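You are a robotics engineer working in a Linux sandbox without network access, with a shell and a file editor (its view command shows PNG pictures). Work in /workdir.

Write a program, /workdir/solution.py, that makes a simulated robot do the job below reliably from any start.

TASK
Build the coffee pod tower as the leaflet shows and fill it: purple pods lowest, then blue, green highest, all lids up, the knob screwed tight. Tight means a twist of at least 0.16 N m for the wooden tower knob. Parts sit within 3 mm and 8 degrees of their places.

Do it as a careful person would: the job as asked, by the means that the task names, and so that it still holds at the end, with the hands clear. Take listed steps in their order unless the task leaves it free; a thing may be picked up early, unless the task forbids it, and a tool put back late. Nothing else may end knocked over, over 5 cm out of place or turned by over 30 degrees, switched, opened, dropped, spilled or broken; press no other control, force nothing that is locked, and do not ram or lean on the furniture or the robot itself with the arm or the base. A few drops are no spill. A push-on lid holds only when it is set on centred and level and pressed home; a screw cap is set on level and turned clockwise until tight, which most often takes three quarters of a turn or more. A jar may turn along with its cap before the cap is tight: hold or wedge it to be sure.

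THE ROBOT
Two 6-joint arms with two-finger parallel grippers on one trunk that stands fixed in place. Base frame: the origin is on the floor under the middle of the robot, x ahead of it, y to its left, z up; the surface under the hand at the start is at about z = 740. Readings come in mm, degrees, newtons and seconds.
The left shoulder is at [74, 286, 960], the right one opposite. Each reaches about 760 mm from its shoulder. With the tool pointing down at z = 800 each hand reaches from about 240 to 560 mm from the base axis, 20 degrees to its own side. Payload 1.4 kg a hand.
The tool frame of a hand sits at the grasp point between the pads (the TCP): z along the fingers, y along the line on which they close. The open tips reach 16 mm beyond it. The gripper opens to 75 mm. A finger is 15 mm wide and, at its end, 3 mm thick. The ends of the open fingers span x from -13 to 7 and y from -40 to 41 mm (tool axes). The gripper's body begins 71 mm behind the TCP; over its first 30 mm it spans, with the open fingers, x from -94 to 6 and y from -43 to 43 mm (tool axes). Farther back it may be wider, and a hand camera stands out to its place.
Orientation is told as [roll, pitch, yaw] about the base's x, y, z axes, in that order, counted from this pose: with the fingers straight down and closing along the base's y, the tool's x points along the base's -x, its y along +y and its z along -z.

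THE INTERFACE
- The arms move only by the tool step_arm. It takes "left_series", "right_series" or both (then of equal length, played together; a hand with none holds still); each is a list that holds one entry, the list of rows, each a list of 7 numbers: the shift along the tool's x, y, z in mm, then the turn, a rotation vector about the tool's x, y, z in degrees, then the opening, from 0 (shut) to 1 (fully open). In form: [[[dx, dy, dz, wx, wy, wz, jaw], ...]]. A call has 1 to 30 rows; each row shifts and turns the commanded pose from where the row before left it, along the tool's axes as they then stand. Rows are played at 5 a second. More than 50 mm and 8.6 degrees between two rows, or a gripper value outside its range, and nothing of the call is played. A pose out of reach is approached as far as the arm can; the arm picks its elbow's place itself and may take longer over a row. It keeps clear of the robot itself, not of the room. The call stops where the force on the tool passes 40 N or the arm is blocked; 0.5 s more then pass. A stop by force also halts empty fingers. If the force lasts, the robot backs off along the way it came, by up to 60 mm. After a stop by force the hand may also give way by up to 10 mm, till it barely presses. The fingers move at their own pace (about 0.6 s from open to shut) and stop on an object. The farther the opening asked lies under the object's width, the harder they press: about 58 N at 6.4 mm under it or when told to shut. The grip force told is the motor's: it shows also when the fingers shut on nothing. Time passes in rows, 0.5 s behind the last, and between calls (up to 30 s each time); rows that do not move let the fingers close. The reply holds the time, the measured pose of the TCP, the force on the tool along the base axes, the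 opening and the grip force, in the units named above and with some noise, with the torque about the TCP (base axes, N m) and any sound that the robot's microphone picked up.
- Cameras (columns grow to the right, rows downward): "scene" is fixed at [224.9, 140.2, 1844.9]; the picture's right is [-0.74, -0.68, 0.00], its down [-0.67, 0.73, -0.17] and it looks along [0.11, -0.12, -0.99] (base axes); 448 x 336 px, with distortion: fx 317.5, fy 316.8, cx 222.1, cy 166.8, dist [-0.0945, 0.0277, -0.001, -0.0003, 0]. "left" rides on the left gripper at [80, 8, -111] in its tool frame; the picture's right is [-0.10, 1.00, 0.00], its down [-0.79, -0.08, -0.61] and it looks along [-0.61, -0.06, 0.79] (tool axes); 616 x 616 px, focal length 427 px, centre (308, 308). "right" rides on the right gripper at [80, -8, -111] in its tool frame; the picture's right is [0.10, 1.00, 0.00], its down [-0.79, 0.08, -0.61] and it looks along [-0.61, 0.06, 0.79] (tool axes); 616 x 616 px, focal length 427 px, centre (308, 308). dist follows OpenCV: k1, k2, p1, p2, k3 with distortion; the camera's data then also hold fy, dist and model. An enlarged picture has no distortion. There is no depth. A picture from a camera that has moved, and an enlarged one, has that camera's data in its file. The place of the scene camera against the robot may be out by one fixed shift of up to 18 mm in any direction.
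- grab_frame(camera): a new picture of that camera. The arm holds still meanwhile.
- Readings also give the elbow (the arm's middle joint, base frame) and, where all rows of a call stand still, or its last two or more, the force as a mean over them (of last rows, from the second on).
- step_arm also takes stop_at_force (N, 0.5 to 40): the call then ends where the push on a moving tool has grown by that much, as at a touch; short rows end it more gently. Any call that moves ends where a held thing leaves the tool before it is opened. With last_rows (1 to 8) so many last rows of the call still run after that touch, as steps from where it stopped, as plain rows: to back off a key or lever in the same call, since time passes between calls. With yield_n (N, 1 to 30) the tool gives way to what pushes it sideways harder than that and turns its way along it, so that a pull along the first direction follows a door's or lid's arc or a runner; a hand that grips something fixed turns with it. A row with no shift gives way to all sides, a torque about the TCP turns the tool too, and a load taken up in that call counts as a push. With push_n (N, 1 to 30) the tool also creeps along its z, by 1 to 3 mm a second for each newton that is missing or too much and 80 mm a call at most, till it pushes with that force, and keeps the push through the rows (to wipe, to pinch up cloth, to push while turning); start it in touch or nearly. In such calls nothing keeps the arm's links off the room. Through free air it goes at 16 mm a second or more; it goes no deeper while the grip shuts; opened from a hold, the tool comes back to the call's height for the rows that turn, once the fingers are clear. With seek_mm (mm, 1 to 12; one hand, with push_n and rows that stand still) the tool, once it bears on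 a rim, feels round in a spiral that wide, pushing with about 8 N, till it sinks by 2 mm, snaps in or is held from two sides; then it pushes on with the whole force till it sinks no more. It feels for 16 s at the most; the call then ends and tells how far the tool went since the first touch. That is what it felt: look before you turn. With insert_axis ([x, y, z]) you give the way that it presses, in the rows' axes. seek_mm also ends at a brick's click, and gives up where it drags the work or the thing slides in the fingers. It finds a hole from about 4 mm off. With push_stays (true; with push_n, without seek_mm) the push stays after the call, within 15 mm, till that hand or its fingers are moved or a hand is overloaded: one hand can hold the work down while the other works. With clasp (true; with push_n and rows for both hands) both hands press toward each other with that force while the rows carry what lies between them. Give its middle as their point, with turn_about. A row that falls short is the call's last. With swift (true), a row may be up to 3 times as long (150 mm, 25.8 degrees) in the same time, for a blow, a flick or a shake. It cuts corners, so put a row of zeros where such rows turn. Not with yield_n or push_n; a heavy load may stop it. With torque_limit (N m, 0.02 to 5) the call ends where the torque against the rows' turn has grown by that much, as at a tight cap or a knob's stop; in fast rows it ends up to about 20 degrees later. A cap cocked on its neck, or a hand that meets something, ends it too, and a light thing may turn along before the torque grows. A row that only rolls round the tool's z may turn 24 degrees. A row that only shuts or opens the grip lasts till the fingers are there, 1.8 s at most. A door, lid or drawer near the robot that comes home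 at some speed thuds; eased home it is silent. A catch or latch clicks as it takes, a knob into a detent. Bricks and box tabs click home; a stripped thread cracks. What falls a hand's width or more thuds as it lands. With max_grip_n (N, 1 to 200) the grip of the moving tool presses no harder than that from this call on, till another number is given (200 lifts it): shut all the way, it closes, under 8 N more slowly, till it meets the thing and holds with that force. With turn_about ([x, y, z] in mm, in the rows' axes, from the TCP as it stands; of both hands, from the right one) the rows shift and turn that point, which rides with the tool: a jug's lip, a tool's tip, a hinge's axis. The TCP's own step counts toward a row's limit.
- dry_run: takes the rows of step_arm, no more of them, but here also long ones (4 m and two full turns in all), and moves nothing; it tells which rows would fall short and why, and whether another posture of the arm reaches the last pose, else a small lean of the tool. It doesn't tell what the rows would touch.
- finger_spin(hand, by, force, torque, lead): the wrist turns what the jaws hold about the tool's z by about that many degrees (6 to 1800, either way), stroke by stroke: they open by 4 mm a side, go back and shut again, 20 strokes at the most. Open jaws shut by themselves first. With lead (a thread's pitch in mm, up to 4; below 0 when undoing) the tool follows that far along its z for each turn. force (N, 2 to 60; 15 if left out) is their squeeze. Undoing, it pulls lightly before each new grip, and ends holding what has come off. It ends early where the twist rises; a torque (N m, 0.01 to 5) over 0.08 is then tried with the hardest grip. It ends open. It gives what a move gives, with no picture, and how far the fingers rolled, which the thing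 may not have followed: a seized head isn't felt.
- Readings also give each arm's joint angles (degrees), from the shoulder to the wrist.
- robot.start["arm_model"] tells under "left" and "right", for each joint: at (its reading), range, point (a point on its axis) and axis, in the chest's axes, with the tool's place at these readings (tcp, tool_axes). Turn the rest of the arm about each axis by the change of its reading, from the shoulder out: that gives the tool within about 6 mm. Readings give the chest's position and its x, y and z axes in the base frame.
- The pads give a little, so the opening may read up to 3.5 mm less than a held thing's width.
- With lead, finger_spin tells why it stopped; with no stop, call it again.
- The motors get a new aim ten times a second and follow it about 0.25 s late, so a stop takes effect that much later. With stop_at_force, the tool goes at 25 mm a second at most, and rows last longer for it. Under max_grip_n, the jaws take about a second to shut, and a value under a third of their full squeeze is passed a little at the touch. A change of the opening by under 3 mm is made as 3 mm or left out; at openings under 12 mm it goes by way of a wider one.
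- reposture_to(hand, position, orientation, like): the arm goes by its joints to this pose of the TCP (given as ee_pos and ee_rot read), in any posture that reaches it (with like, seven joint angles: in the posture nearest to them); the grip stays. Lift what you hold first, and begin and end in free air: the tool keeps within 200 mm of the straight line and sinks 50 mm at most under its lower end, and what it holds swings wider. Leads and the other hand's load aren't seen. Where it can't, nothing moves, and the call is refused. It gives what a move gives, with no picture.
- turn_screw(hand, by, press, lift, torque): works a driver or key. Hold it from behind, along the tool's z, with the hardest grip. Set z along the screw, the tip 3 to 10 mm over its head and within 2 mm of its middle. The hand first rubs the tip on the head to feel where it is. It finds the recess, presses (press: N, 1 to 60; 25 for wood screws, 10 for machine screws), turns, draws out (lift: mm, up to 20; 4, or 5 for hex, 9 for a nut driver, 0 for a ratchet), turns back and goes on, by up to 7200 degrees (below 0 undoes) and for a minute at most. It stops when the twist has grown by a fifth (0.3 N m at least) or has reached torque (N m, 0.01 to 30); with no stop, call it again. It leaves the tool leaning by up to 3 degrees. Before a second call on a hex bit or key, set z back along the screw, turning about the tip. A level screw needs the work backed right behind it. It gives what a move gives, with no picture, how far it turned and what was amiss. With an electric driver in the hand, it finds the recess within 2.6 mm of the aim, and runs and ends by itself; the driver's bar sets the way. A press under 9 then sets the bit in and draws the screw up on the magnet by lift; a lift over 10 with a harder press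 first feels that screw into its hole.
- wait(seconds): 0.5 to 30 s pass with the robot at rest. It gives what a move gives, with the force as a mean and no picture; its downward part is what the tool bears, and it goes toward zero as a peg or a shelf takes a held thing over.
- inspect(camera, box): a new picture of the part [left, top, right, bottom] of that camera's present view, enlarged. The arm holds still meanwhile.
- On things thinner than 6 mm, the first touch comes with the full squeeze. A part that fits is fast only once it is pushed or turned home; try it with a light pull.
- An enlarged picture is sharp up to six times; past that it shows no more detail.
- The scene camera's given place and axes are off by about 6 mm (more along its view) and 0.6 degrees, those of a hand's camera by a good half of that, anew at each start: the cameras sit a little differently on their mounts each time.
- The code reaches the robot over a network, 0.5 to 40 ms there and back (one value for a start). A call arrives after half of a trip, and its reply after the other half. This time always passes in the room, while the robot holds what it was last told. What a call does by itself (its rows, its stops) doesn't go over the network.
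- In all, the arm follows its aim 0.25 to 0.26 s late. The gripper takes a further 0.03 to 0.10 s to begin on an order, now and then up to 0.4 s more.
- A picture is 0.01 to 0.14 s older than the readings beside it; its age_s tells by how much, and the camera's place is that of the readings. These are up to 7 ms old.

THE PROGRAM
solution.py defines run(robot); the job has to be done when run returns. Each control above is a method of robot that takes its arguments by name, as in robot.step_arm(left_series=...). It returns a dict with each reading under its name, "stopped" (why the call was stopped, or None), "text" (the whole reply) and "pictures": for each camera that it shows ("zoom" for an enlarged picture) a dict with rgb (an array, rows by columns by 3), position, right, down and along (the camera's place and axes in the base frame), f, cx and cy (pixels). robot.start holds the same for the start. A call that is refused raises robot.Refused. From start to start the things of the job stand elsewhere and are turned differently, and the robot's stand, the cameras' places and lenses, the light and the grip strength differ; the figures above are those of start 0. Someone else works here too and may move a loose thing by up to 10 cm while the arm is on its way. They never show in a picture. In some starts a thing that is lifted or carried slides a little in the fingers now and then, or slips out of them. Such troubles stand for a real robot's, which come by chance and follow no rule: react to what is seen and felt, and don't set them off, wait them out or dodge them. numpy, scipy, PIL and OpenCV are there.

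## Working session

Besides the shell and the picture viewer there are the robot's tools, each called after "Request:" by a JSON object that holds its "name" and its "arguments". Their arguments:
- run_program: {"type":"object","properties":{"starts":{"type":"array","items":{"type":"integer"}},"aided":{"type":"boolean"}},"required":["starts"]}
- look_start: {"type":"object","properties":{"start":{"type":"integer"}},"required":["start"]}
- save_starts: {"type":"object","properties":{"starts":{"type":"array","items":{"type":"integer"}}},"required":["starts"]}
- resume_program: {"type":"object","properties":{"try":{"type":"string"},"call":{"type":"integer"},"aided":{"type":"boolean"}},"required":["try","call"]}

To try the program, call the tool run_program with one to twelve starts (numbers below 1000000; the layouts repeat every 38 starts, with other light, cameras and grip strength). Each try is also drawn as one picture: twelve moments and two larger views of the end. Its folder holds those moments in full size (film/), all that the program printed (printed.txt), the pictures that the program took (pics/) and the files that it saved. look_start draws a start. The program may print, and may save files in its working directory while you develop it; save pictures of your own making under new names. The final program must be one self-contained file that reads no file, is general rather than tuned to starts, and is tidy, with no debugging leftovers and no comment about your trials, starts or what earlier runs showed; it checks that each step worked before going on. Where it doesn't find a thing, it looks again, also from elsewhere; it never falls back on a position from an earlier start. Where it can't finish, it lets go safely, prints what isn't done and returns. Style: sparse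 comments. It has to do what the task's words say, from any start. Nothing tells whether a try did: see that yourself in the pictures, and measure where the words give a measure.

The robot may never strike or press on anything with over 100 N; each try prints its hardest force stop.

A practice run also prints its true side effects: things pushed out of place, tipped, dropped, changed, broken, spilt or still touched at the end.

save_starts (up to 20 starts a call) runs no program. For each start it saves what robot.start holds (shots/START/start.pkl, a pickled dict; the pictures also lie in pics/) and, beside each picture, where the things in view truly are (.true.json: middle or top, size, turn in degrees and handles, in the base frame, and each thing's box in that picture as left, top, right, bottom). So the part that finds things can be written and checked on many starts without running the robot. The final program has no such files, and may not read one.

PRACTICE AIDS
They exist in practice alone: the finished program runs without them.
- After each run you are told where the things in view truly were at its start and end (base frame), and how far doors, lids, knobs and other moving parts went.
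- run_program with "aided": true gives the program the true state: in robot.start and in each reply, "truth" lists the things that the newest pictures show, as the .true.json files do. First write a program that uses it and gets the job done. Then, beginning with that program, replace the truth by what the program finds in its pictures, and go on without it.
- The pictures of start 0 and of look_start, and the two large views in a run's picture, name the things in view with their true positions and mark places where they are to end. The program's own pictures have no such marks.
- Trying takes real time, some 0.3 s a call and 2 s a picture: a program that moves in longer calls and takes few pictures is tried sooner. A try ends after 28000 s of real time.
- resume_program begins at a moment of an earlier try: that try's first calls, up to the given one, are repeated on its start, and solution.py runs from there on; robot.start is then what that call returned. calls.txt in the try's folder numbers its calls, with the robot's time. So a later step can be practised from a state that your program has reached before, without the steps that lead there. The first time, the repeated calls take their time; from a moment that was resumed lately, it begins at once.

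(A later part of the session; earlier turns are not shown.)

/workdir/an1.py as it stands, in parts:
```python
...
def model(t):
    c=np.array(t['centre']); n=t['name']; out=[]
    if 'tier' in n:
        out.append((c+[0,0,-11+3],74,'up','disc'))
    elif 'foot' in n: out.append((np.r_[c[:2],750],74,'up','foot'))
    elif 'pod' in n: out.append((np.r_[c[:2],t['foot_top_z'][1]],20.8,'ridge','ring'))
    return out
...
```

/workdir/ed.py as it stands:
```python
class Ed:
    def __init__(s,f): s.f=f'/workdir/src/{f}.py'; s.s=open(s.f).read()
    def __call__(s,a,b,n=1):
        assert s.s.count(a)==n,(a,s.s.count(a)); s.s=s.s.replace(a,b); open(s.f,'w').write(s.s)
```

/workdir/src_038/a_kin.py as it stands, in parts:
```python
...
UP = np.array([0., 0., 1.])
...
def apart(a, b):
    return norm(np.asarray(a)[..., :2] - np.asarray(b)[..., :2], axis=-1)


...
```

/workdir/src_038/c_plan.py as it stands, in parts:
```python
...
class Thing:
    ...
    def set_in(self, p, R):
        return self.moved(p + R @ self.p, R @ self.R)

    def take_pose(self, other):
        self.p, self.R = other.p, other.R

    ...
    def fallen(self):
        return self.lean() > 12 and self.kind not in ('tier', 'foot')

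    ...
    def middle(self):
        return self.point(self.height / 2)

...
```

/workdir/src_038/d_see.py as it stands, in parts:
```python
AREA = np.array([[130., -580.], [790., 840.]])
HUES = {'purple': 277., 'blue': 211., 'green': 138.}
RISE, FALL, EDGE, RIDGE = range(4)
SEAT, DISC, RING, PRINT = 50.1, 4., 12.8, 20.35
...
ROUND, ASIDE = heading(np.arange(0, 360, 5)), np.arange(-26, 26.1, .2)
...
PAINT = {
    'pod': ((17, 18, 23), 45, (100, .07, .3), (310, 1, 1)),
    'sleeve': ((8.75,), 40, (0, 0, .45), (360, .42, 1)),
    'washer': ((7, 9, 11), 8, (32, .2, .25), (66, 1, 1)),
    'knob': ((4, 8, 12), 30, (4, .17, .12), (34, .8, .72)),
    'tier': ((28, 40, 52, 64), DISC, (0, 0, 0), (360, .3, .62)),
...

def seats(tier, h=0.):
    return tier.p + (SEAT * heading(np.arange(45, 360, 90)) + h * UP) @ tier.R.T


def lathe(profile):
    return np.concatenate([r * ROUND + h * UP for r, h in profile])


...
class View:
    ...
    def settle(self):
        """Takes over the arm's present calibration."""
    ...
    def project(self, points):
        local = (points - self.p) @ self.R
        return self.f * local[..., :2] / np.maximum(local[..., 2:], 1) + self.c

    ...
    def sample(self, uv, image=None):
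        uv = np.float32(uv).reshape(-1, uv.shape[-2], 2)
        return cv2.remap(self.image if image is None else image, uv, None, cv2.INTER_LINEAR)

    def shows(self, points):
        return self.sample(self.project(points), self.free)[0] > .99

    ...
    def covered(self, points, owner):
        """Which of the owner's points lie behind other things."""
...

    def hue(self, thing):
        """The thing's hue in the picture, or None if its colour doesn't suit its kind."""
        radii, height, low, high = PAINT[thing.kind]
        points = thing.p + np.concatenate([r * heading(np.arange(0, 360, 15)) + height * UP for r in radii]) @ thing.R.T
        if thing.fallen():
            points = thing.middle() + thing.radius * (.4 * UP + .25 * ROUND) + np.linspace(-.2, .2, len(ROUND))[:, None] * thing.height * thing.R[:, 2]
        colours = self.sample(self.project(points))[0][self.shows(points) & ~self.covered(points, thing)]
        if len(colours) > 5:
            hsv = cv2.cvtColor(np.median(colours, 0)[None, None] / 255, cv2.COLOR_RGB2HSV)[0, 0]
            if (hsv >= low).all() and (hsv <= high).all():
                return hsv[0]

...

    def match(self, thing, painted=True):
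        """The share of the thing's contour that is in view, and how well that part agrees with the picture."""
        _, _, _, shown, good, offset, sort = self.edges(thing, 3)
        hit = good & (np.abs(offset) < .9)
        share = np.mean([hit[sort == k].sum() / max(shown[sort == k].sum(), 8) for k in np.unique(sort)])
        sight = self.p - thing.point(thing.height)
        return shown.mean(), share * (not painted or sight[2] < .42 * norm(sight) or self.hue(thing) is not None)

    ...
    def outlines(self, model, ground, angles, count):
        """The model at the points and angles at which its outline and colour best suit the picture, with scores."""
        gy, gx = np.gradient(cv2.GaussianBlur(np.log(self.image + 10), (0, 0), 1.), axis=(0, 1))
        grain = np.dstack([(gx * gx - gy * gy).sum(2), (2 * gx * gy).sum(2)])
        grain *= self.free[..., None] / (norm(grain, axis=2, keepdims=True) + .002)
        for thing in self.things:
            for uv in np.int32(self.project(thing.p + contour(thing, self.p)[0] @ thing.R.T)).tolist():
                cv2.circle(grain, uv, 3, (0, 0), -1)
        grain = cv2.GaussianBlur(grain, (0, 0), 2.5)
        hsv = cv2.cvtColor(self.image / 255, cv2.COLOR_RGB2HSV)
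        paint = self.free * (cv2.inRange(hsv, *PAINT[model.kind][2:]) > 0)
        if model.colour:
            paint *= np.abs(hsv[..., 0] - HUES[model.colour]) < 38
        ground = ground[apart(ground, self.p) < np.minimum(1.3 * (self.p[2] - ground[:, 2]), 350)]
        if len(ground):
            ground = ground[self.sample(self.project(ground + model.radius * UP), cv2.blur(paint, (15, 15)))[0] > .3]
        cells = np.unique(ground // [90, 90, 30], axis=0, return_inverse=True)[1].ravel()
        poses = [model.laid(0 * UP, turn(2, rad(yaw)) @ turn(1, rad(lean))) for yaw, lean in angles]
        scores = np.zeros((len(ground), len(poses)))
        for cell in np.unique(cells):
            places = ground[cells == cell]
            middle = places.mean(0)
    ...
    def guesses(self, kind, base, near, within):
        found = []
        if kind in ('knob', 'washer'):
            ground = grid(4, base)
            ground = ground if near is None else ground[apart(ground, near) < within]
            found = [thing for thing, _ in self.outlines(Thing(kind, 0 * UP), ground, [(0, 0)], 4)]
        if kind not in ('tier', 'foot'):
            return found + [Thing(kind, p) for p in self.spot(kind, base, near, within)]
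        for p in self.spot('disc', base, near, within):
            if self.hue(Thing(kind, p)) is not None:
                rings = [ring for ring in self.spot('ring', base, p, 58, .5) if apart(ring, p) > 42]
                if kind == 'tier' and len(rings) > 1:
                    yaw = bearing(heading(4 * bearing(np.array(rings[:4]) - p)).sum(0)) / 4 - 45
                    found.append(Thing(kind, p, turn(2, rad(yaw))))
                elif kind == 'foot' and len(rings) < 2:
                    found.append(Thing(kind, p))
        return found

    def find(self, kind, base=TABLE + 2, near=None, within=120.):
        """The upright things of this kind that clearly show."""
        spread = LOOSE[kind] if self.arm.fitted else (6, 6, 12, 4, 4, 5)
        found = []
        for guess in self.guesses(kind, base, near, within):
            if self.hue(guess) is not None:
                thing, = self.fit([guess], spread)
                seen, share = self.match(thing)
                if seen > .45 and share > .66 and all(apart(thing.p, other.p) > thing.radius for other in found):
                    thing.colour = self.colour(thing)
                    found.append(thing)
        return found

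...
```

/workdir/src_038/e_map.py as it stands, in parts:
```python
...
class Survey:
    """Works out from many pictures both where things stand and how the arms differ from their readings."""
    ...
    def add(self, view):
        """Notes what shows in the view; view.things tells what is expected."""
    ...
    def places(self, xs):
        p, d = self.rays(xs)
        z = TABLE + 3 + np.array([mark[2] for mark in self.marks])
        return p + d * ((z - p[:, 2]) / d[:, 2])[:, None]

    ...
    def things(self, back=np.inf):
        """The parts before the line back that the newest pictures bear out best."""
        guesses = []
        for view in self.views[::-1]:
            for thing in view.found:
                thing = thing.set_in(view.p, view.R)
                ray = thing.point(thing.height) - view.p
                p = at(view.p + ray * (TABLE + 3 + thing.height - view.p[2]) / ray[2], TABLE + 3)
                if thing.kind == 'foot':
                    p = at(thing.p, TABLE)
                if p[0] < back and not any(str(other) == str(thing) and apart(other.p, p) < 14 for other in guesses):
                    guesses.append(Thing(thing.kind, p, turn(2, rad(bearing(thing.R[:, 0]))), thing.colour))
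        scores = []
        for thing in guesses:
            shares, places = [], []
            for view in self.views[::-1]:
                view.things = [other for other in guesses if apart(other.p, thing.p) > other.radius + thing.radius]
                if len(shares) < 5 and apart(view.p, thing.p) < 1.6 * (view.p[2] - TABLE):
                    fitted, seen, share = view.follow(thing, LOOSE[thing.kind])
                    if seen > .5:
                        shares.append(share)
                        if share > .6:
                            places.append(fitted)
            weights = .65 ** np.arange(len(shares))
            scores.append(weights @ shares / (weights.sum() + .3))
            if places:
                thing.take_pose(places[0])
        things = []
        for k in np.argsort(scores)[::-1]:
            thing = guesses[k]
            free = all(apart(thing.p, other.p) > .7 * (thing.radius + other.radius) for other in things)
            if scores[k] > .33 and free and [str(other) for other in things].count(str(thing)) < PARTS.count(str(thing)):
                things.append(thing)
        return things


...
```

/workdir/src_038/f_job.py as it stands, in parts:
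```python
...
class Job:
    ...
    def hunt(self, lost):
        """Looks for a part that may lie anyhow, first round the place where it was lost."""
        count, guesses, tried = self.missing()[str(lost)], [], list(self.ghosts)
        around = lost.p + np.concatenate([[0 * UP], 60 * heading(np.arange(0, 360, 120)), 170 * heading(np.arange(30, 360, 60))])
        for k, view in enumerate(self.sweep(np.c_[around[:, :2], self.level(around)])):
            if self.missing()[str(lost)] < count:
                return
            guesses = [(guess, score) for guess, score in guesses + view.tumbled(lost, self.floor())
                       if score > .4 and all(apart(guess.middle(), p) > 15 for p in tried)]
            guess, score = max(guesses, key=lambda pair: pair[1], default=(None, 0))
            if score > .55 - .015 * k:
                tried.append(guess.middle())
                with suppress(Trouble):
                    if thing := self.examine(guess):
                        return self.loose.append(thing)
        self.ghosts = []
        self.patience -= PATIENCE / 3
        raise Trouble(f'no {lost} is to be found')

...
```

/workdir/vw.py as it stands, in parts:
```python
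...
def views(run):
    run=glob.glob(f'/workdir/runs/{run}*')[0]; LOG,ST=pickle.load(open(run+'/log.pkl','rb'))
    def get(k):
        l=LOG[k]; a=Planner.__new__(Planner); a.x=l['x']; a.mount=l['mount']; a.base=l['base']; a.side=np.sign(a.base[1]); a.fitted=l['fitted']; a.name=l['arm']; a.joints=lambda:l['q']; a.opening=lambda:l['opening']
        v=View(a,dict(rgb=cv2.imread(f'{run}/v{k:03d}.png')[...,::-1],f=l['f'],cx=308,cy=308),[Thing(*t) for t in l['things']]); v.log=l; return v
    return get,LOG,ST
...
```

```bash
cd /workdir && cat src/a_kin.py src/b_arm.py src/c_plan.py
```

```text
from collections import Counter, namedtuple
from contextlib import suppress
from itertools import cycle

import cv2
import numpy as np
from scipy.optimize import least_squares
from scipy.sparse.csgraph import dijkstra
from scipy.spatial.transform import Rotation as Rot

rad, deg, norm = np.radians, np.degrees, np.linalg.norm
UP = np.array([0., 0., 1.])
DOWN = np.diag([-1., 1., -1.])
LOW, HIGH = rad([-140, -88, -60, -178, -88, -118]), rad([140, 118, 85, -2, 88, 118])
UPPER, FORE, BEND, LINK = 264., np.hypot(245, 60), np.arctan2(245, 60), 74.
HAND = np.array([-44., 0., -166.3])


def turn(axis, angle):
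    angle = np.asarray(angle, float)
    i, j = (axis + 1) % 3, (axis + 2) % 3
    R = np.zeros(angle.shape + (3, 3))
    R[..., axis, axis] = 1
    R[..., i, i] = R[..., j, j] = np.cos(angle)
    R[..., j, i] = np.sin(angle)
    R[..., i, j] = -np.sin(angle)
    return R


def spin(vector):
    return Rot.from_rotvec(vector, degrees=True).as_matrix()


def unspin(R):
    return Rot.from_matrix(R).as_rotvec(degrees=True)


def aim(yaw, tilt=0.):
    """Tool axes with a level closing line; a negative tilt points the fingers outward."""
    return turn(2, rad(yaw)) @ turn(1, rad(tilt)) @ DOWN


def heading(angle):
    angle = rad(angle)[..., None]
    return np.cos(angle) * [1, 0, 0] + np.sin(angle) * [0, 1, 0]


def bearing(v):
    return deg(np.arctan2(v[..., 1], v[..., 0]))


def wrap(angle, period=360.):
    return (angle + period / 2) % period - period / 2


def at(p, z):
    return np.array([p[0], p[1], z], float)


def apart(a, b):
    return norm(np.asarray(a)[..., :2] - np.asarray(b)[..., :2], axis=-1)


def forward(base, q):
    """Tool pose, the points of joints 2 to 5 and the wrist's axes."""
    a, b, c, d, e, g = np.moveaxis(q, -1, 0)
    out = heading(deg(a))

    def lean(t):
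        return np.sin(t)[..., None] * out + np.cos(t)[..., None] * UP

    shoulder = base + 20 * out
    elbow = shoulder + UPPER * lean(b)
    knuckle = elbow + FORE * lean(b + c + BEND)
    wrist = knuckle - LINK * lean(b + c + d)
    W = turn(2, a) @ turn(1, b + c + d) @ turn(0, e)
    R = W @ turn(2, g)
    return wrist + R @ HAND, R @ DOWN, np.stack([shoulder, elbow, knuckle, wrist], -2), W


def inverse(base, p, R):
    R = R @ DOWN
    w = p - R @ HAND - base
    a = np.arctan2(w[..., 1], w[..., 0])
    M = turn(2, -a) @ R
    s = np.arctan2(M[..., 0, 2], M[..., 2, 2])
    e = -np.arcsin(np.clip(M[..., 1, 2], -1, 1))
    g = np.arctan2(M[..., 1, 0], M[..., 1, 1])
    r = np.hypot(w[..., 0], w[..., 1]) - 20 + LINK * np.sin(s)
    z = w[..., 2] + LINK * np.cos(s)
    with np.errstate(invalid='ignore'):
        k = np.arccos((r * r + z * z - UPPER ** 2 - FORE ** 2) / (2 * UPPER * FORE))
    b = np.arctan2(r, z) - np.arctan2(FORE * np.sin(k), UPPER + FORE * np.cos(k))
    return np.stack([a, b, k - BEND, s - b - k + BEND, e, g], -1)


def slack(q):
    """Degrees left to the nearest joint limit."""
    return np.nan_to_num(deg(np.minimum(q - LOW, HIGH - q)).min(-1), nan=-99.)


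class Trouble(Exception):
    pass


class Arm:
    # Joint offsets, base shift, base tilt, camera shift, camera turn, sag of joints 2 to 5.
    PRIOR = np.array([0] * 6 + [3.5, 0, -2, 0, -1, 0] + [0] * 6 + [.16, -.18, 1.15, 1.4])
    SPREAD = np.array([1.5, 1.5, 1.5, 1.5, 4, 4, 4, 5, 4, .5, .8, .3, 3, 3, 3, .4, .4, .4, .1, .1, .25, .4])

    def __init__(self, robot, name):
        self.robot, self.name, self.reply = robot, name, robot.start
        points = robot.start['arm_model'][name]['point']
        self.base = np.array(robot.start['chest position']) + [points[0][0], points[0][1], points[1][2]]
        self.side = np.sign(self.base[1])
        self.x = self.PRIOR.copy()
        self.sent = self.read()
        self.goal = self.joints()
        picture, (p, R) = robot.start['pictures'][name], self.sent
        axes = np.array([picture[key] for key in ('right', 'down', 'along')]).T
        self.mount = R.T @ (picture['position'] - p), spin(unspin(R.T @ axes))
        self.jaw = 1.
        self.lag = np.zeros(6)
        self.load = None
        self.fitted = self.adrift = False

    def read(self):
        R = Rot.from_euler('xyz', self.reply[self.name + '_ee_rot'], degrees=True).as_matrix() @ DOWN
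        return np.array(self.reply[self.name + '_ee_pos'], float), R

    def joints(self):
        return inverse(self.base, *self.read())

    def opening(self):
        return self.reply[self.name + '_opening']

    def force(self):
        return np.array(self.reply[self.name + '_force'])

    def twist(self):
        return self.reply[self.name + '_ft_torque'][2]

    def bend(self, q, x):
        """True minus read joint angles."""
        p, R, points, W = forward(self.base, q + rad(x[:6]))
        lever = (p + R @ [-35, 0, -120])[..., None, :] - points
        pitch = heading(deg(q[..., 0]) + 90)
        axes = np.stack([pitch, pitch, pitch, W[..., 0]], -2)
        moment = (np.cross(lever, -UP) * axes).sum(-1) / 100
        extra = np.zeros(q.shape)
        extra[..., 1:5] = moment * x[18:22]
        return rad(x[:6] + extra)

    def tool(self, q=None, x=None):
        """Where the tool truly is at the read joint angles q."""
        q = self.joints() if q is None else q
        x = self.x if x is None else x
        p, R = forward(self.base, q + self.bend(q, x))[:2]
        B = spin(x[9:12])
        return (p - self.base) @ B.T + self.base + x[6:9], B @ R

    def solve(self, p, R):
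        B = spin(self.x[9:12])
        q = inverse(self.base, (p - self.base - self.x[6:9]) @ B + self.base, B.T @ R)
        return q - self.bend(q - rad(self.x[:6]), self.x)

    def lens(self, x=None):
        """The camera's place and axes in the tool's frame."""
        x = self.x if x is None else x
        return self.mount[0] + x[12:15], spin(x[15:18]) @ self.mount[1]

    def eye(self, q=None, x=None):
        (p, R), (shift, axes) = self.tool(q, x), self.lens(x)
        return p + R @ shift, R @ axes

    def play(self, path, rest=0, **options):
        """Sends the arm through the joint angles in path."""
        rows, (p0, R0) = [], self.sent
        for q in path:
            if slack(q) < 0:
                raise Trouble('a pose is out of reach')
            p, R = forward(self.base, q + self.lag)[:2]
            shift, twist = p - p0, unspin(R0.T @ R)
            n = int(max(norm(shift) / 48, norm(twist) / 8.4)) + 1
            for k in range(n):
                rows.append([*((R0 @ spin(twist * k / n)).T @ shift / n).tolist(), *(twist / n).tolist(), self.jaw])
            p0, R0 = p, R
        rows += [[0.] * 6 + [self.jaw]] * rest
        for k in range(0, len(rows), 30):
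            self.reply = self.robot.step_arm(**{self.name + '_series': [rows[k:k + 30]]}, **options)
            why = self.reply['stopped'] or ('out of reach' in self.reply['text'] and 'out of reach')
            if why:
                self.anchor('commanded pose is now the measured' in self.reply['text'])
                raise Trouble(why)
        self.sent = p0, R0
        if len(path):
            self.goal = path[-1]

    def anchor(self, later=False):
        """Gives the arm its present pose outright, so that the commanded pose is known again."""
        self.sent, self.goal, self.lag, self.adrift = self.read(), self.joints(), np.zeros(6), later
        if later:
            return
        told = {key: self.reply[f'{self.name}_{key}'] for key in ('ee_pos', 'ee_rot', 'joint angles')}
        with suppress(self.robot.Refused):
            self.reply = self.robot.reposture_to(hand=self.name, position=told['ee_pos'], orientation=told['ee_rot'], like=told['joint angles'])

    def go(self, p, R, step=25.):
        p0, R0 = self.tool(self.goal)
        twist = unspin(R0.T @ R)
        t = np.linspace(0, 1, int(max(norm(p - p0) / step, norm(twist) / (step / 4))) + 2)[1:, None]
        self.play(self.solve(p0 + t * (p - p0), R0 @ spin(t * twist)))

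    def steer(self, p, R, gain=.55):
        """Works off part of what friction and weight leave between this pose and the readings."""
        self.lag = self.lag + gain * np.nan_to_num(self.solve(p, R) - self.joints())

    def trim(self, within=.5, height=False, tries=6):
        p, R = self.tool(self.goal)
        for _ in range(tries):
            now, axes = self.tool()
            wanted = p if height else at(p, now[2])
            if norm(wanted - now) < within and norm(unspin(R.T @ axes)) < 1.3 * within:
                break
            self.steer(wanted, R)
            self.play([self.goal])

    def sink(self, p, R, longest=20., push=7.):
        """Lowers the tool down the vertical through p till it is there or held up; returns the height left."""
        z, now, pushed, probe = self.tool(self.goal)[0][2], self.tool()[0], 0., False
        while now[2] - p[2] > .8 and (pushed < push or probe):
            step = np.clip((now[2] - p[2]) / 2.5, 2.5, 4 if probe else longest)
            self.steer(at(p, now[2]), R, .5 if pushed < 2 else .1)
            z -= step
            self.go(at(p, z), R, 8)
            before, now = now, self.tool()[0]
            gone = before[2] - now[2]
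            pushed = 0 if probe and gone > .55 * step else max(pushed + .82 * step - gone, 0)
            # Friction alone can swallow part of a long step; a short one tells.
            probe = pushed > 2 and step > 5
            if pushed > 2 and self.force()[2] > 15:
                break
        if pushed > 2:
            self.go(at(p, z + pushed), R)
        return now[2] - p[2]

    def slide(self, z, longest):
        """Lowers a threaded load, giving way to what pushes it sideways; returns the height left."""
        (p, R), now, pushed = self.tool(self.goal), self.tool()[0], 0.
        while now[2] - z > .8 and pushed < 9:
            force = self.force()
            side = norm(force[:2])
            if side > 3.5 or force[2] > 4:
                step = 1.5
                p = p + at(force, 0) / max(2.8, side / 1.2)
            else:
                step = np.clip((now[2] - z) / 2.5, 2.5, longest if pushed < 2 else 2.5)
                self.steer(at(p, now[2]), R, .3)
            p = p - step * UP
            self.go(p, R, 8)
            before, now = now, self.tool()[0]
            pushed = max(pushed + .82 * step - (before - now)[2], 0)
        if pushed > 2:
            self.go(p + pushed * UP, R)
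        return now[2] - z

    def grip(self, width, force=None):
        self.jaw = float(np.clip(width / 75., 0, 1))
        for _ in range(4):
            before = self.opening()
            self.play([], rest=2, **({} if force is None else {'max_grip_n': force}))
            if abs(self.opening() - before) < .4 or abs(self.opening() - width) < 2:
                break
        return self.opening()


TABLE = 740.
PLATE, MAST = np.array([168., 440., 872.]), (0., 0., 30., 2000.)
# Outlines as (radius, height) from the bottom up.
SHAPE = {
    'pod': [(18, 0), (20.3, 22), (25.5, 45)],
    'sleeve': [(10, 0), (10, 20), (10, 40)],
    'washer': [(13, 0), (13, 8)],
    'knob': [(9, 0), (9, 5), (16.8, 13), (17.2, 23.5), (13.7, 30)],
    'tier': [(74, 0), (74, 13), (11.2, 22)],
    'foot': [(74, 0), (74, 10), (13, 16), (6, 17), (7, 200), (3, 222)],
}


class Thing:
    def __init__(self, kind, p, R=np.eye(3), colour=None):
        self.kind, self.p, self.R, self.colour = kind, np.array(p, float), R, colour
        self.height = SHAPE[kind][-1][1]
        self.radius = max(r for r, _ in SHAPE[kind])

    def __str__(self):
        return f'{self.colour} {self.kind}' if self.colour else self.kind

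    def moved(self, p, R=None):
        return Thing(self.kind, p, self.R if R is None else R, self.colour)

    def seen_from(self, p, R):
        return self.moved(R.T @ (self.p - p), R.T @ self.R)

    def set_in(self, p, R):
        return self.moved(p + R @ self.p, R @ self.R)

    def take_pose(self, other):
        self.p, self.R = other.p, other.R

    def same(self, other):
        return self.kind == other.kind and norm(self.middle() - other.middle()) < max(.7 * self.radius, 14)

    def lean(self):
        return deg(np.arccos(np.clip(self.R[2, 2], -1, 1)))

    def fallen(self):
        return self.lean() > 12 and self.kind not in ('tier', 'foot')

    def point(self, h):
        return self.p + h * self.R[:, 2]

    def middle(self):
        return self.point(self.height / 2)

    def flipped(self):
        return self.moved(self.point(self.height), self.R * [1, -1, -1])

    def laid(self, p, R):
        """The thing turned like this, with its middle over p and its lowest point level with p."""
        thing = self.moved(0 * UP, R)
        return thing.moved(p - at(thing.middle(), thing.skin()[:, 2].min()))

    def skin(self):
        rings = [r * heading(np.linspace(0, 360, int(r / 2) + 6, endpoint=False)) + h * UP for r, h in SHAPE[self.kind]]
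        return self.p + np.concatenate(rings) @ self.R.T

    def solids(self):
        """Upright cylinders (x, y, radius, top) that hold the thing."""
        if self.lean() < 12:
            return [(*self.p[:2], r, self.p[2] + h) for r, h in SHAPE[self.kind][1:]]
        middle, skin = self.middle(), self.skin()
        return [(*middle[:2], apart(skin, middle).max(), skin[:, 2].max())]


def block(*spans, step=9.):
    """Points over the faces of a box."""
    sides = [np.linspace(a, b, int((b - a) / step) + 2) for a, b in spans]
    points = np.stack(np.meshgrid(*sides, indexing='ij'), -1)
    outer = np.ones(points.shape[:3], bool)
    outer[1:-1, 1:-1, 1:-1] = False
    return points[outer]


def hand_points(opening, side):
    """Points of the fingers and of the rest of the hand, in the tool's axes."""
    fingers = []
    for z in np.linspace(16, -60, 10):
        back = np.interp(z, [-52, -38, 16], [-95, -60, -5])
        thick = np.interp(z, [-50, 16], [27, 3])
        for x in np.linspace(back, 7, int((7 - back) / 9) + 2):
            fingers += [(x, s * (opening / 2 + y), z) for s in (-1, 1) for y in (0, thick)]
    wide = max(46, opening / 2 + 28)
    body = [block((-95, 8), (-wide, wide), (-86, -64), step=11), block((-95, -16), (-28, 28), (-150, -100), step=22),
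            block((8, 70), (4 * side - 8, 4 * side + 8), (-126, -118), step=11),
            block((69, 103), (8 * side - 15, 8 * side + 15), (-138, -104), step=11)]
    return np.array(fingers), np.concatenate(body)


def gap(points, solids, radius=0.):
    """Least distance from each set of points to the cylinders."""
    points = points.astype(np.float32)
    least = np.full(points.shape[:-2], 60.)
    low, high = points.reshape(-1, 3).min(0) - 60 - radius, points.reshape(-1, 3).max(0) + 60 + radius
    for x, y, r, top in np.float32(solids):
        if top > low[2] and low[0] - r < x < high[0] + r and low[1] - r < y < high[1] + r:
            out, over = np.hypot(points[..., 0] - x, points[..., 1] - y) - r, points[..., 2] - top
            d = np.where((out > 0) & (over > 0), np.hypot(out, over), np.maximum(out, over))
            least = np.minimum(least, d.min(-1) - radius)
    return least


def over_plate(points):
    """Least distance from each set of points to the plate that carries the arms."""
    out = np.where([False, True, False], np.abs(points), points) - PLATE
    return (norm(np.maximum(out, 0), axis=-1) + np.minimum(out.max(-1), 0)).min(-1)


def pose(stance):
    """A stance is the TCP's x, y, z with the tool's yaw and tilt."""
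    return stance[..., :3], aim(stance[..., 3], stance[..., 4])


def stances(p, point, yaw, tilt):
    """Stances that bring this point of the tool to p."""
    yaw, tilt = np.broadcast_arrays(np.array(yaw, float), np.array(tilt, float))
    tcp = p - (aim(yaw, tilt) @ np.array(point, float)[..., None])[..., 0]
    return np.concatenate([tcp, yaw[..., None], tilt[..., None]], -1)


def lifted(stance, dz):
    return stance + np.array([0, 0, dz, 0, 0])


class Planner(Arm):
    rear = np.inf

    def __init__(self, robot, name):
        super().__init__(robot, name)
        self.shunned = []

    def stance(self):
        p, R = self.tool(self.goal)
        yaw = bearing(R[:, 1]) - 90
        return np.array([*p, wrap(yaw), deg(np.arctan2(-R[:, 2] @ heading(yaw), -R[2, 2]))])

    def polar(self, s):
        a = bearing(s[..., :3] - self.base)
        return np.stack([a, apart(s, self.base), s[..., 2], wrap(s[..., 3] - a), s[..., 4]], -1)

    def unpolar(self, c):
        c = np.asarray(c, float)
        xy = self.base[:2] + c[..., 1:2] * heading(c[..., 0])[..., :2]
        return np.concatenate([xy, np.stack([c[..., 2], c[..., 0] + c[..., 3], c[..., 4]], -1)], -1)

    def reach(self, stances):
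        with np.errstate(invalid='ignore'):
            return slack(self.solve(*pose(stances)))

    def room(self, stances, solids, opening, moving=False):
        """Clearance of the arm at each stance; on the move also of the load, and from low things that may have been moved."""
        p, R = pose(stances)
        fingers, body = hand_points(opening, self.side)
        if moving and self.load:
            fingers = np.concatenate([fingers, self.load.skin()])
        hand = np.concatenate([fingers, body])
        points = p[..., None, :] + hand @ np.swapaxes(R, -1, -2)
        _, _, joints, W = forward(self.base, np.nan_to_num(inverse(self.base, p, R)))
        elbow, knuckle, wrist = (joints[..., k, :] for k in (1, 2, 3))
        links = [wrist + W @ [x, 0, 10] for x in (0, 30, 58)] + [knuckle + t * (elbow - knuckle) for t in np.arange(0, .9, .12)]
        ground = points[..., moving | (hand[:, 2] < -30), 2].min(-1) - TABLE - (38 if moving else 14)
        leaflet = (self.rear + .6 * (points[..., 2] - TABLE) - points[..., 0]).min(-1)
        links, solids = np.stack(links, -2), [*solids, MAST]
        column = (*self.base[:2], 80, self.base[2] + 30)
        return np.min([gap(points, solids + [column]), gap(links, solids, 42.), over_plate(points), over_plate(links) - 42, ground, leaflet], 0)

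    def rate(self, options, solids, opening, rise, extra=0., least=3.):
        """Cost and index of the best of these stances from which the hand can go straight up by rise."""
        cost = np.full(len(options), np.inf)
        reach = np.minimum(self.reach(options), self.reach(lifted(options, rise)))
        good = reach > 4
        if good.any():
            room = np.min([self.room(lifted(options[good], dz), solids, opening) for dz in np.linspace(0, rise, 3)], 0)
            cost[good] = np.where(room > least, 20 / np.clip(room, least, 20), np.inf) + 15 / np.minimum(reach[good], 25)
            _, radius, _, twist, tilt = self.polar(options).T
            cost += extra + np.square((radius - 360) / 150) + np.square(twist / 80) + np.abs(tilt + 10) / 60
            for stance, penalty in self.shunned:
                cost[(apart(options, stance) < 15) & (np.abs(wrap(options[:, 3] - stance[3])) < 25)] += penalty
        return cost.min(), cost.argmin()

    def viewpoint(self, p, solids, twist=0., tilt=0., distance=190.):
        """A free stance from which the camera sees p, as near as may be to the wishes."""
        twists, tilts, distances = (part.ravel() for part in np.meshgrid(np.arange(-120, 121, 15), np.arange(-40, 21, 10), (170, 200, 240, 290, 350, 420)))
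        points = self.lens()[0] + distances[:, None] * [-.34, 0, .94]
        options = stances(p, points, bearing(p - self.base) + twists, tilts)
        order = np.argsort(np.abs(twists - twist) / 30 + np.abs(tilts - tilt) / 10 + np.abs(distances - distance) / 40)
        options = options[order][self.reach(options[order]) > 6]
        for k in range(0, len(options), 25):
            for stance in options[k:k + 25][self.room(options[k:k + 25], solids, self.opening(), True) > 22]:
                return stance
        raise Trouble('no place to look from')

    def length(self, a, b):
        d = a - b
        return norm(np.stack([rad(d[..., 0]) * (a[..., 1] + b[..., 1]) / 2, d[..., 1], d[..., 2], 3 * d[..., 3], 4 * d[..., 4]], -1), axis=-1)

    def between(self, a, b, step):
        return self.unpolar(a + np.linspace(0, 1, int(self.length(a, b) / step) + 2)[:, None] * (b - a))

    def route(self, start, end, solids):
        """Polar corner points of a short, clear way between two stances."""
        opening = max(self.opening(), 75 * self.jaw)
        ends = np.array([start, end])
        a, b = self.polar(ends)
        room, reach = self.room(ends, solids, opening, True), self.reach(ends)

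        def clear(stances):
            away = norm(stances[:, None, :3] - ends[:, :3], axis=-1)
            return ((self.reach(stances) > np.minimum(1.5, (reach - 1 + .03 * away).min(1)))
                    & (self.room(stances, solids, opening, True) > np.minimum(margin, (room - 1.5 + .2 * away).min(1))))

        def free(one, other):
            return all(clear(self.between(one, other, step)).all() for step in (45, 8))

        rungs = [(r, z, keep) for z in (max(a[2], b[2]) + 10, 930, 1000, 1030) for r, keep in ((900, 1), (390, 1), (290, .3))]
        ladder = [[c[0], min(c[1], r), max(c[2], z), c[3] * keep, c[4] * keep] for c in (a, b) for r, z, keep in rungs]
        rng = np.random.default_rng(0)
        t = rng.choice([0, 0, .25, .5, .75, 1, 1], (200, 1))
        vias = a + t * (b - a) + rng.uniform([-20, -200, -30, -40, -25], [20, 50, 220, 40, 10], (200, 5)) * rng.uniform(.2, 1, (200, 1))
        for margin, count, rounds in ((16, 0, 300), (16, 100, 900), (9, 200, 1500)):
            if free(a, b):
                return [a, b]
            nodes = np.unique(np.concatenate([ladder, vias[:count]]), axis=0)
            nodes = np.concatenate([[a, b], nodes[clear(self.unpolar(nodes))]])
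            cost, checked = self.length(nodes[:, None], nodes[None]) + 50, set()
            for _ in range(rounds):
                total, before = dijkstra(cost, indices=0, return_predecessors=True)
                if np.isinf(total[1]):
                    break
                way = [1]
                while way[0] != 0:
                    way.insert(0, before[way[0]])
                for i, j in sorted(zip(way, way[1:]), key=min):
                    if (i, j) not in checked and not free(nodes[i], nodes[j]):
                        cost[i, j] = cost[j, i] = np.inf
                        break
                    checked.add((i, j))
                else:
                    return nodes[way]
        self.shunned.append((end, np.inf))
        raise Trouble('there is no clear way')

    def travel(self, stance, solids, step=32.):
        if self.adrift:
            self.anchor()
        way = self.route(self.stance(), stance, solids)
        path = []
        for a, b in zip(way, way[1:]):
            q = self.solve(*pose(self.between(a, b, step)[1:]))
            path += [*q, q[-1]]
        path = [np.clip(q, LOW + .01, HIGH - .01) for q in path if slack(q) > -20]
        self.lag = np.zeros(6)
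        self.shunned.append((stance, 3))
        self.play(path)
        self.shunned.pop()
```

```bash
cd /workdir && cat > e_tmp.py <<'E'
from ed import Ed
r=Ed('d_see')
r("HUES = {'purple': 277., 'blue': 211., 'green': 138.}","HUES = {'purple': 274., 'blue': 209., 'green': 138.}")
r("(100, .07, .3), (310, 1, 1)","(88, .07, .3), (318, 1, 1)")
a=r.s.index("    def hue(self, thing):"); b=r.s.index("    def match(self")
r(r.s[a:b],'''    def shades(self, thing, radii, height):
        """The colours that show on these circles of the thing, or along it if it has fallen."""
        points = thing.p + lathe((r, height) for r in radii) @ thing.R.T
        if thing.fallen():
            points = thing.middle() + thing.radius * (.4 * UP + .25 * ROUND) + np.linspace(-.2, .2, len(ROUND))[:, None] * thing.height * thing.R[:, 2]
        return self.sample(self.project(points))[0][self.shows(points) & ~self.covered(points, thing)]

    def painted(self, thing):
        """Whether the thing's colour in the picture suits its kind."""
        radii, height, low, high = PAINT[thing.kind]
        shades = self.shades(thing, radii, height)
        return len(shades) > 9 and cv2.inRange(hsv(np.median(shades, 0) / 255), low, high).item() > 0

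    def colour(self, thing):
        """The name of a pod's colour; on a lid it is judged against the white of the print."""
        if thing.kind == 'pod' and self.painted(thing):
            shade, printed = np.median(self.shades(thing, *PAINT['pod'][:2]), 0), self.shades(thing, (3, 6, 9, 12, PRINT), thing.height)
            white = np.percentile(printed, 90, 0) if len(printed) > 100 else 255
            return min(HUES, key=lambda name: abs(HUES[name] - hsv(shade / white)[0, 0, 0]))

''')
r("or self.hue(thing) is not None)","or self.painted(thing))")
r("if self.hue(Thing(kind, p)) is not None:","if self.painted(Thing(kind, p)):")
r("if self.hue(guess) is not None:","if self.painted(guess):")
r('''        hsv = cv2.cvtColor(self.image / 255, cv2.COLOR_RGB2HSV)
        paint = self.free * (cv2.inRange(hsv, *PAINT[model.kind][2:]) > 0)
        if model.colour:
            paint *= np.abs(hsv[..., 0] - HUES[model.colour]) < 38
''','''        shades = hsv(self.image / 255)
        paint = self.free * (cv2.inRange(shades, *PAINT[model.kind][2:]) > 0)
        if model.colour:
            paint *= np.abs(shades[..., 0] - HUES[model.colour]) < 42
''')
r('''def seats(tier''','''def hsv(rgb):
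    return cv2.cvtColor(np.array(rgb, np.float32, ndmin=3), cv2.COLOR_RGB2HSV)


def seats(tier''')
r=Ed('e_map')
r("not any(str(other) == str(thing) and apart(other.p, p) < 14 for other in guesses)","not any(other.kind == thing.kind and apart(other.p, p) < 14 for other in guesses)")
r("            shares, places = [], []\n","            shares, places, colours = [], [], [thing.colour]\n")
r("                            places.append(fitted)\n","                            places.append(fitted)\n                            colours.append(view.colour(fitted))\n")
r("                thing.take_pose(places[0])\n","                thing.take_pose(places[0])\n            thing.colour = max(filter(None, colours), key=colours.count, default=None)\n")
r=Ed('f_job')
r("if score > .55 - .015 * k:","if guess and score > .55 - .015 * k:")
E
python e_tmp.py && ./mk.sh src/dbg.py && cat off.py | head -40 && cat > t16.py <<'E'
from vw import *
import time
for run in sys.argv[1:]:
    get,LOG,ST=views(run)
    n0=[k for k,l in enumerate(LOG) if l['n']<=ST[0]['n']]
    arms={}
    S=Survey([]); t0=time.time()
    for k in n0:
        v=get(k); v.arm.x=[LOG[j] for j in n0 if LOG[j]['arm']==v.arm.name][-1]['x']; v.arm.fitted=True; v.settle(); v.things=[]
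        S.add(v)
    th=S.things()
    truth={}
    for k in n0:
        for t in LOG[k]['truth']:
            if 'pod' in t['name'] and 'tower' not in t['name']: truth[(t['name'],)+tuple(np.round(np.array(t.get('middle',t.get('top'))[:2])/8))]=t
    print(run,round(time.time()-t0),Counter(map(str,th)))
    bad=0;tot=0
    for v in S.views:
        for f in v.found:
            if f.kind=='pod':
                f=f.set_in(v.p,v.R); m=[t for t in th if t.kind=='pod' and apart(t.p,f.p)<14]
                tot+=1
                if m and m[0].colour!=f.colour: bad+=1; print('  single',v.arm.name,f.colour,m[0].colour,f.p)
                if not m: print('  unmapped',v.arm.name,f.colour,f.p.round())
    print('  ',bad,'of',tot)
E
OMP_NUM_THREADS=1 python t16.py 038_start42 034_start17 037_start28
```

```text
import pickle,sys,glob,time,os
for f in ('a_kin','b_arm','c_plan','d_see','e_map','f_job'):
    if os.path.exists(f'/workdir/src/{f}.py'): exec(compile(open(f'/workdir/src/{f}.py').read(),f'/workdir/src/{f}.py','exec'))
from mont import mont
np.set_printoptions(precision=2,suppress=True,linewidth=220)
class Rb: pass
def load(path):
    D=pickle.load(open(path,'rb')); r=Rb(); r.start=D['start']; A={h:Planner(r,h) for h in ('left','right')}; V=[]
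    for l in D['log']:
        if 'cam' in l:
            if l['cam']=='scene' or l['box'] is not None: continue
            l=dict(arm=l['cam'],reply=l['o'],pic=l['pic'],truth=l['o2']['truth'])
        a=A[l['arm']]; a.reply=l['reply']; v=View(a,l['pic']); v.truth=l['truth']; V.append(v)
    return D,A,V
def draw(v,things,scale=1.5,rows=430,col=(0,0,255),im=None):
    if im is None: im=cv2.resize(np.uint8(v.image[:rows,:,::-1]*(.6+.4*v.free[:rows,:,None])),None,fx=scale,fy=scale,interpolation=cv2.INTER_CUBIC)
    for t in things:
        P=t.p+contour(t,v.p)[0]@t.R.T
        for uv in v.project(P): cv2.circle(im,tuple(np.int32(np.clip((uv+.5)*scale-.5,-1e4,1e4)*16)),12,col,-1,cv2.LINE_AA,4)
    return im
def survey(path):
    D,A,V=load(path); S=Survey([A['left'],A['right']])
    for v in V: S.add(v)
    return D,A,V,S
def devlog(path,s=0):
    g={}; exec(open('/workdir/src/cal.py').read(),g); r=Rb(); r.start=pickle.load(open(f'/workdir/shots/{s}/start.pkl','rb')); A={}
    for h in ('left','right'):
        a=A[h]=Planner(r,h); x,mp,mR=g['CAL'][s,h]; a.x=np.array(x); a.mount=(np.array(mp),np.array(mR)); a.fitted=True
    V=[]
    for l in pickle.load(open(path,'rb')):
        a=A[l['arm']]; a.joints=lambda l=l:l['q']; a.opening=lambda l=l:l['open']; v=View(a,l['pic']); v.tag=l['tag']; v.truth=l['truth']; v.tool=l['tool']; V.append(v)
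    return VTraceback (most recent call last):
  File "/workdir/t16.py", line 15, in <module>
    if 'pod' in t['name'] and 'tower' not in t['name']: truth[(t['name'],)+tuple(np.round(np.array(t.get('middle',t.get('top'))[:2])/8))]=t
                                                                                                   ~~~~~~~~~~~~~~~~~~~~~~~~~~~~^^^^
TypeError: 'NoneType' object is not subscriptable
```

```bash
cd /workdir && sed -i '/truth={}/,/truth\[(t/d' t16.py && OMP_NUM_THREADS=1 python t16.py 038_start42 034_start17 037_start28
```

```text
038_start42 86 Counter({'blue pod': 4, 'green pod': 4, 'purple pod': 4, 'tier': 3, 'sleeve': 3, 'foot': 1, 'washer': 1, 'knob': 1})
  unmapped left blue [339.  23. 742.]
  unmapped left blue [337.  22. 742.]
  unmapped left blue [338.  22. 742.]
  unmapped left green [297. 280. 741.]
  unmapped right blue [338.  21. 742.]
  unmapped right blue [338.  20. 742.]
  unmapped right blue [338.  20. 742.]
  unmapped right blue [338.  20. 742.]
   0 of 161
034_start17 47 Counter({'blue pod': 4, 'purple pod': 4, 'green pod': 4, 'sleeve': 3, 'tier': 3, 'knob': 1, 'foot': 1, 'washer': 1})
   0 of 113
037_start28 52 Counter({'blue pod': 4, 'purple pod': 4, 'green pod': 3, 'sleeve': 3, 'tier': 3, 'knob': 1, 'foot': 1, 'washer': 1})
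  unmapped left green [251. -71. 742.]
  unmapped left green [249. -72. 742.]
  unmapped right green [249. -69. 743.]
  unmapped right green [250. -69. 743.]
  unmapped right green [250. -69. 743.]
  unmapped right green [253. -65. 743.]
  unmapped right green [251. -65. 743.]
  unmapped right green [253. -67. 742.]
  unmapped right green [250. -68. 743.]
  unmapped right green [251. -67. 743.]
  unmapped right green [255. -67. 743.]
   0 of 117
```

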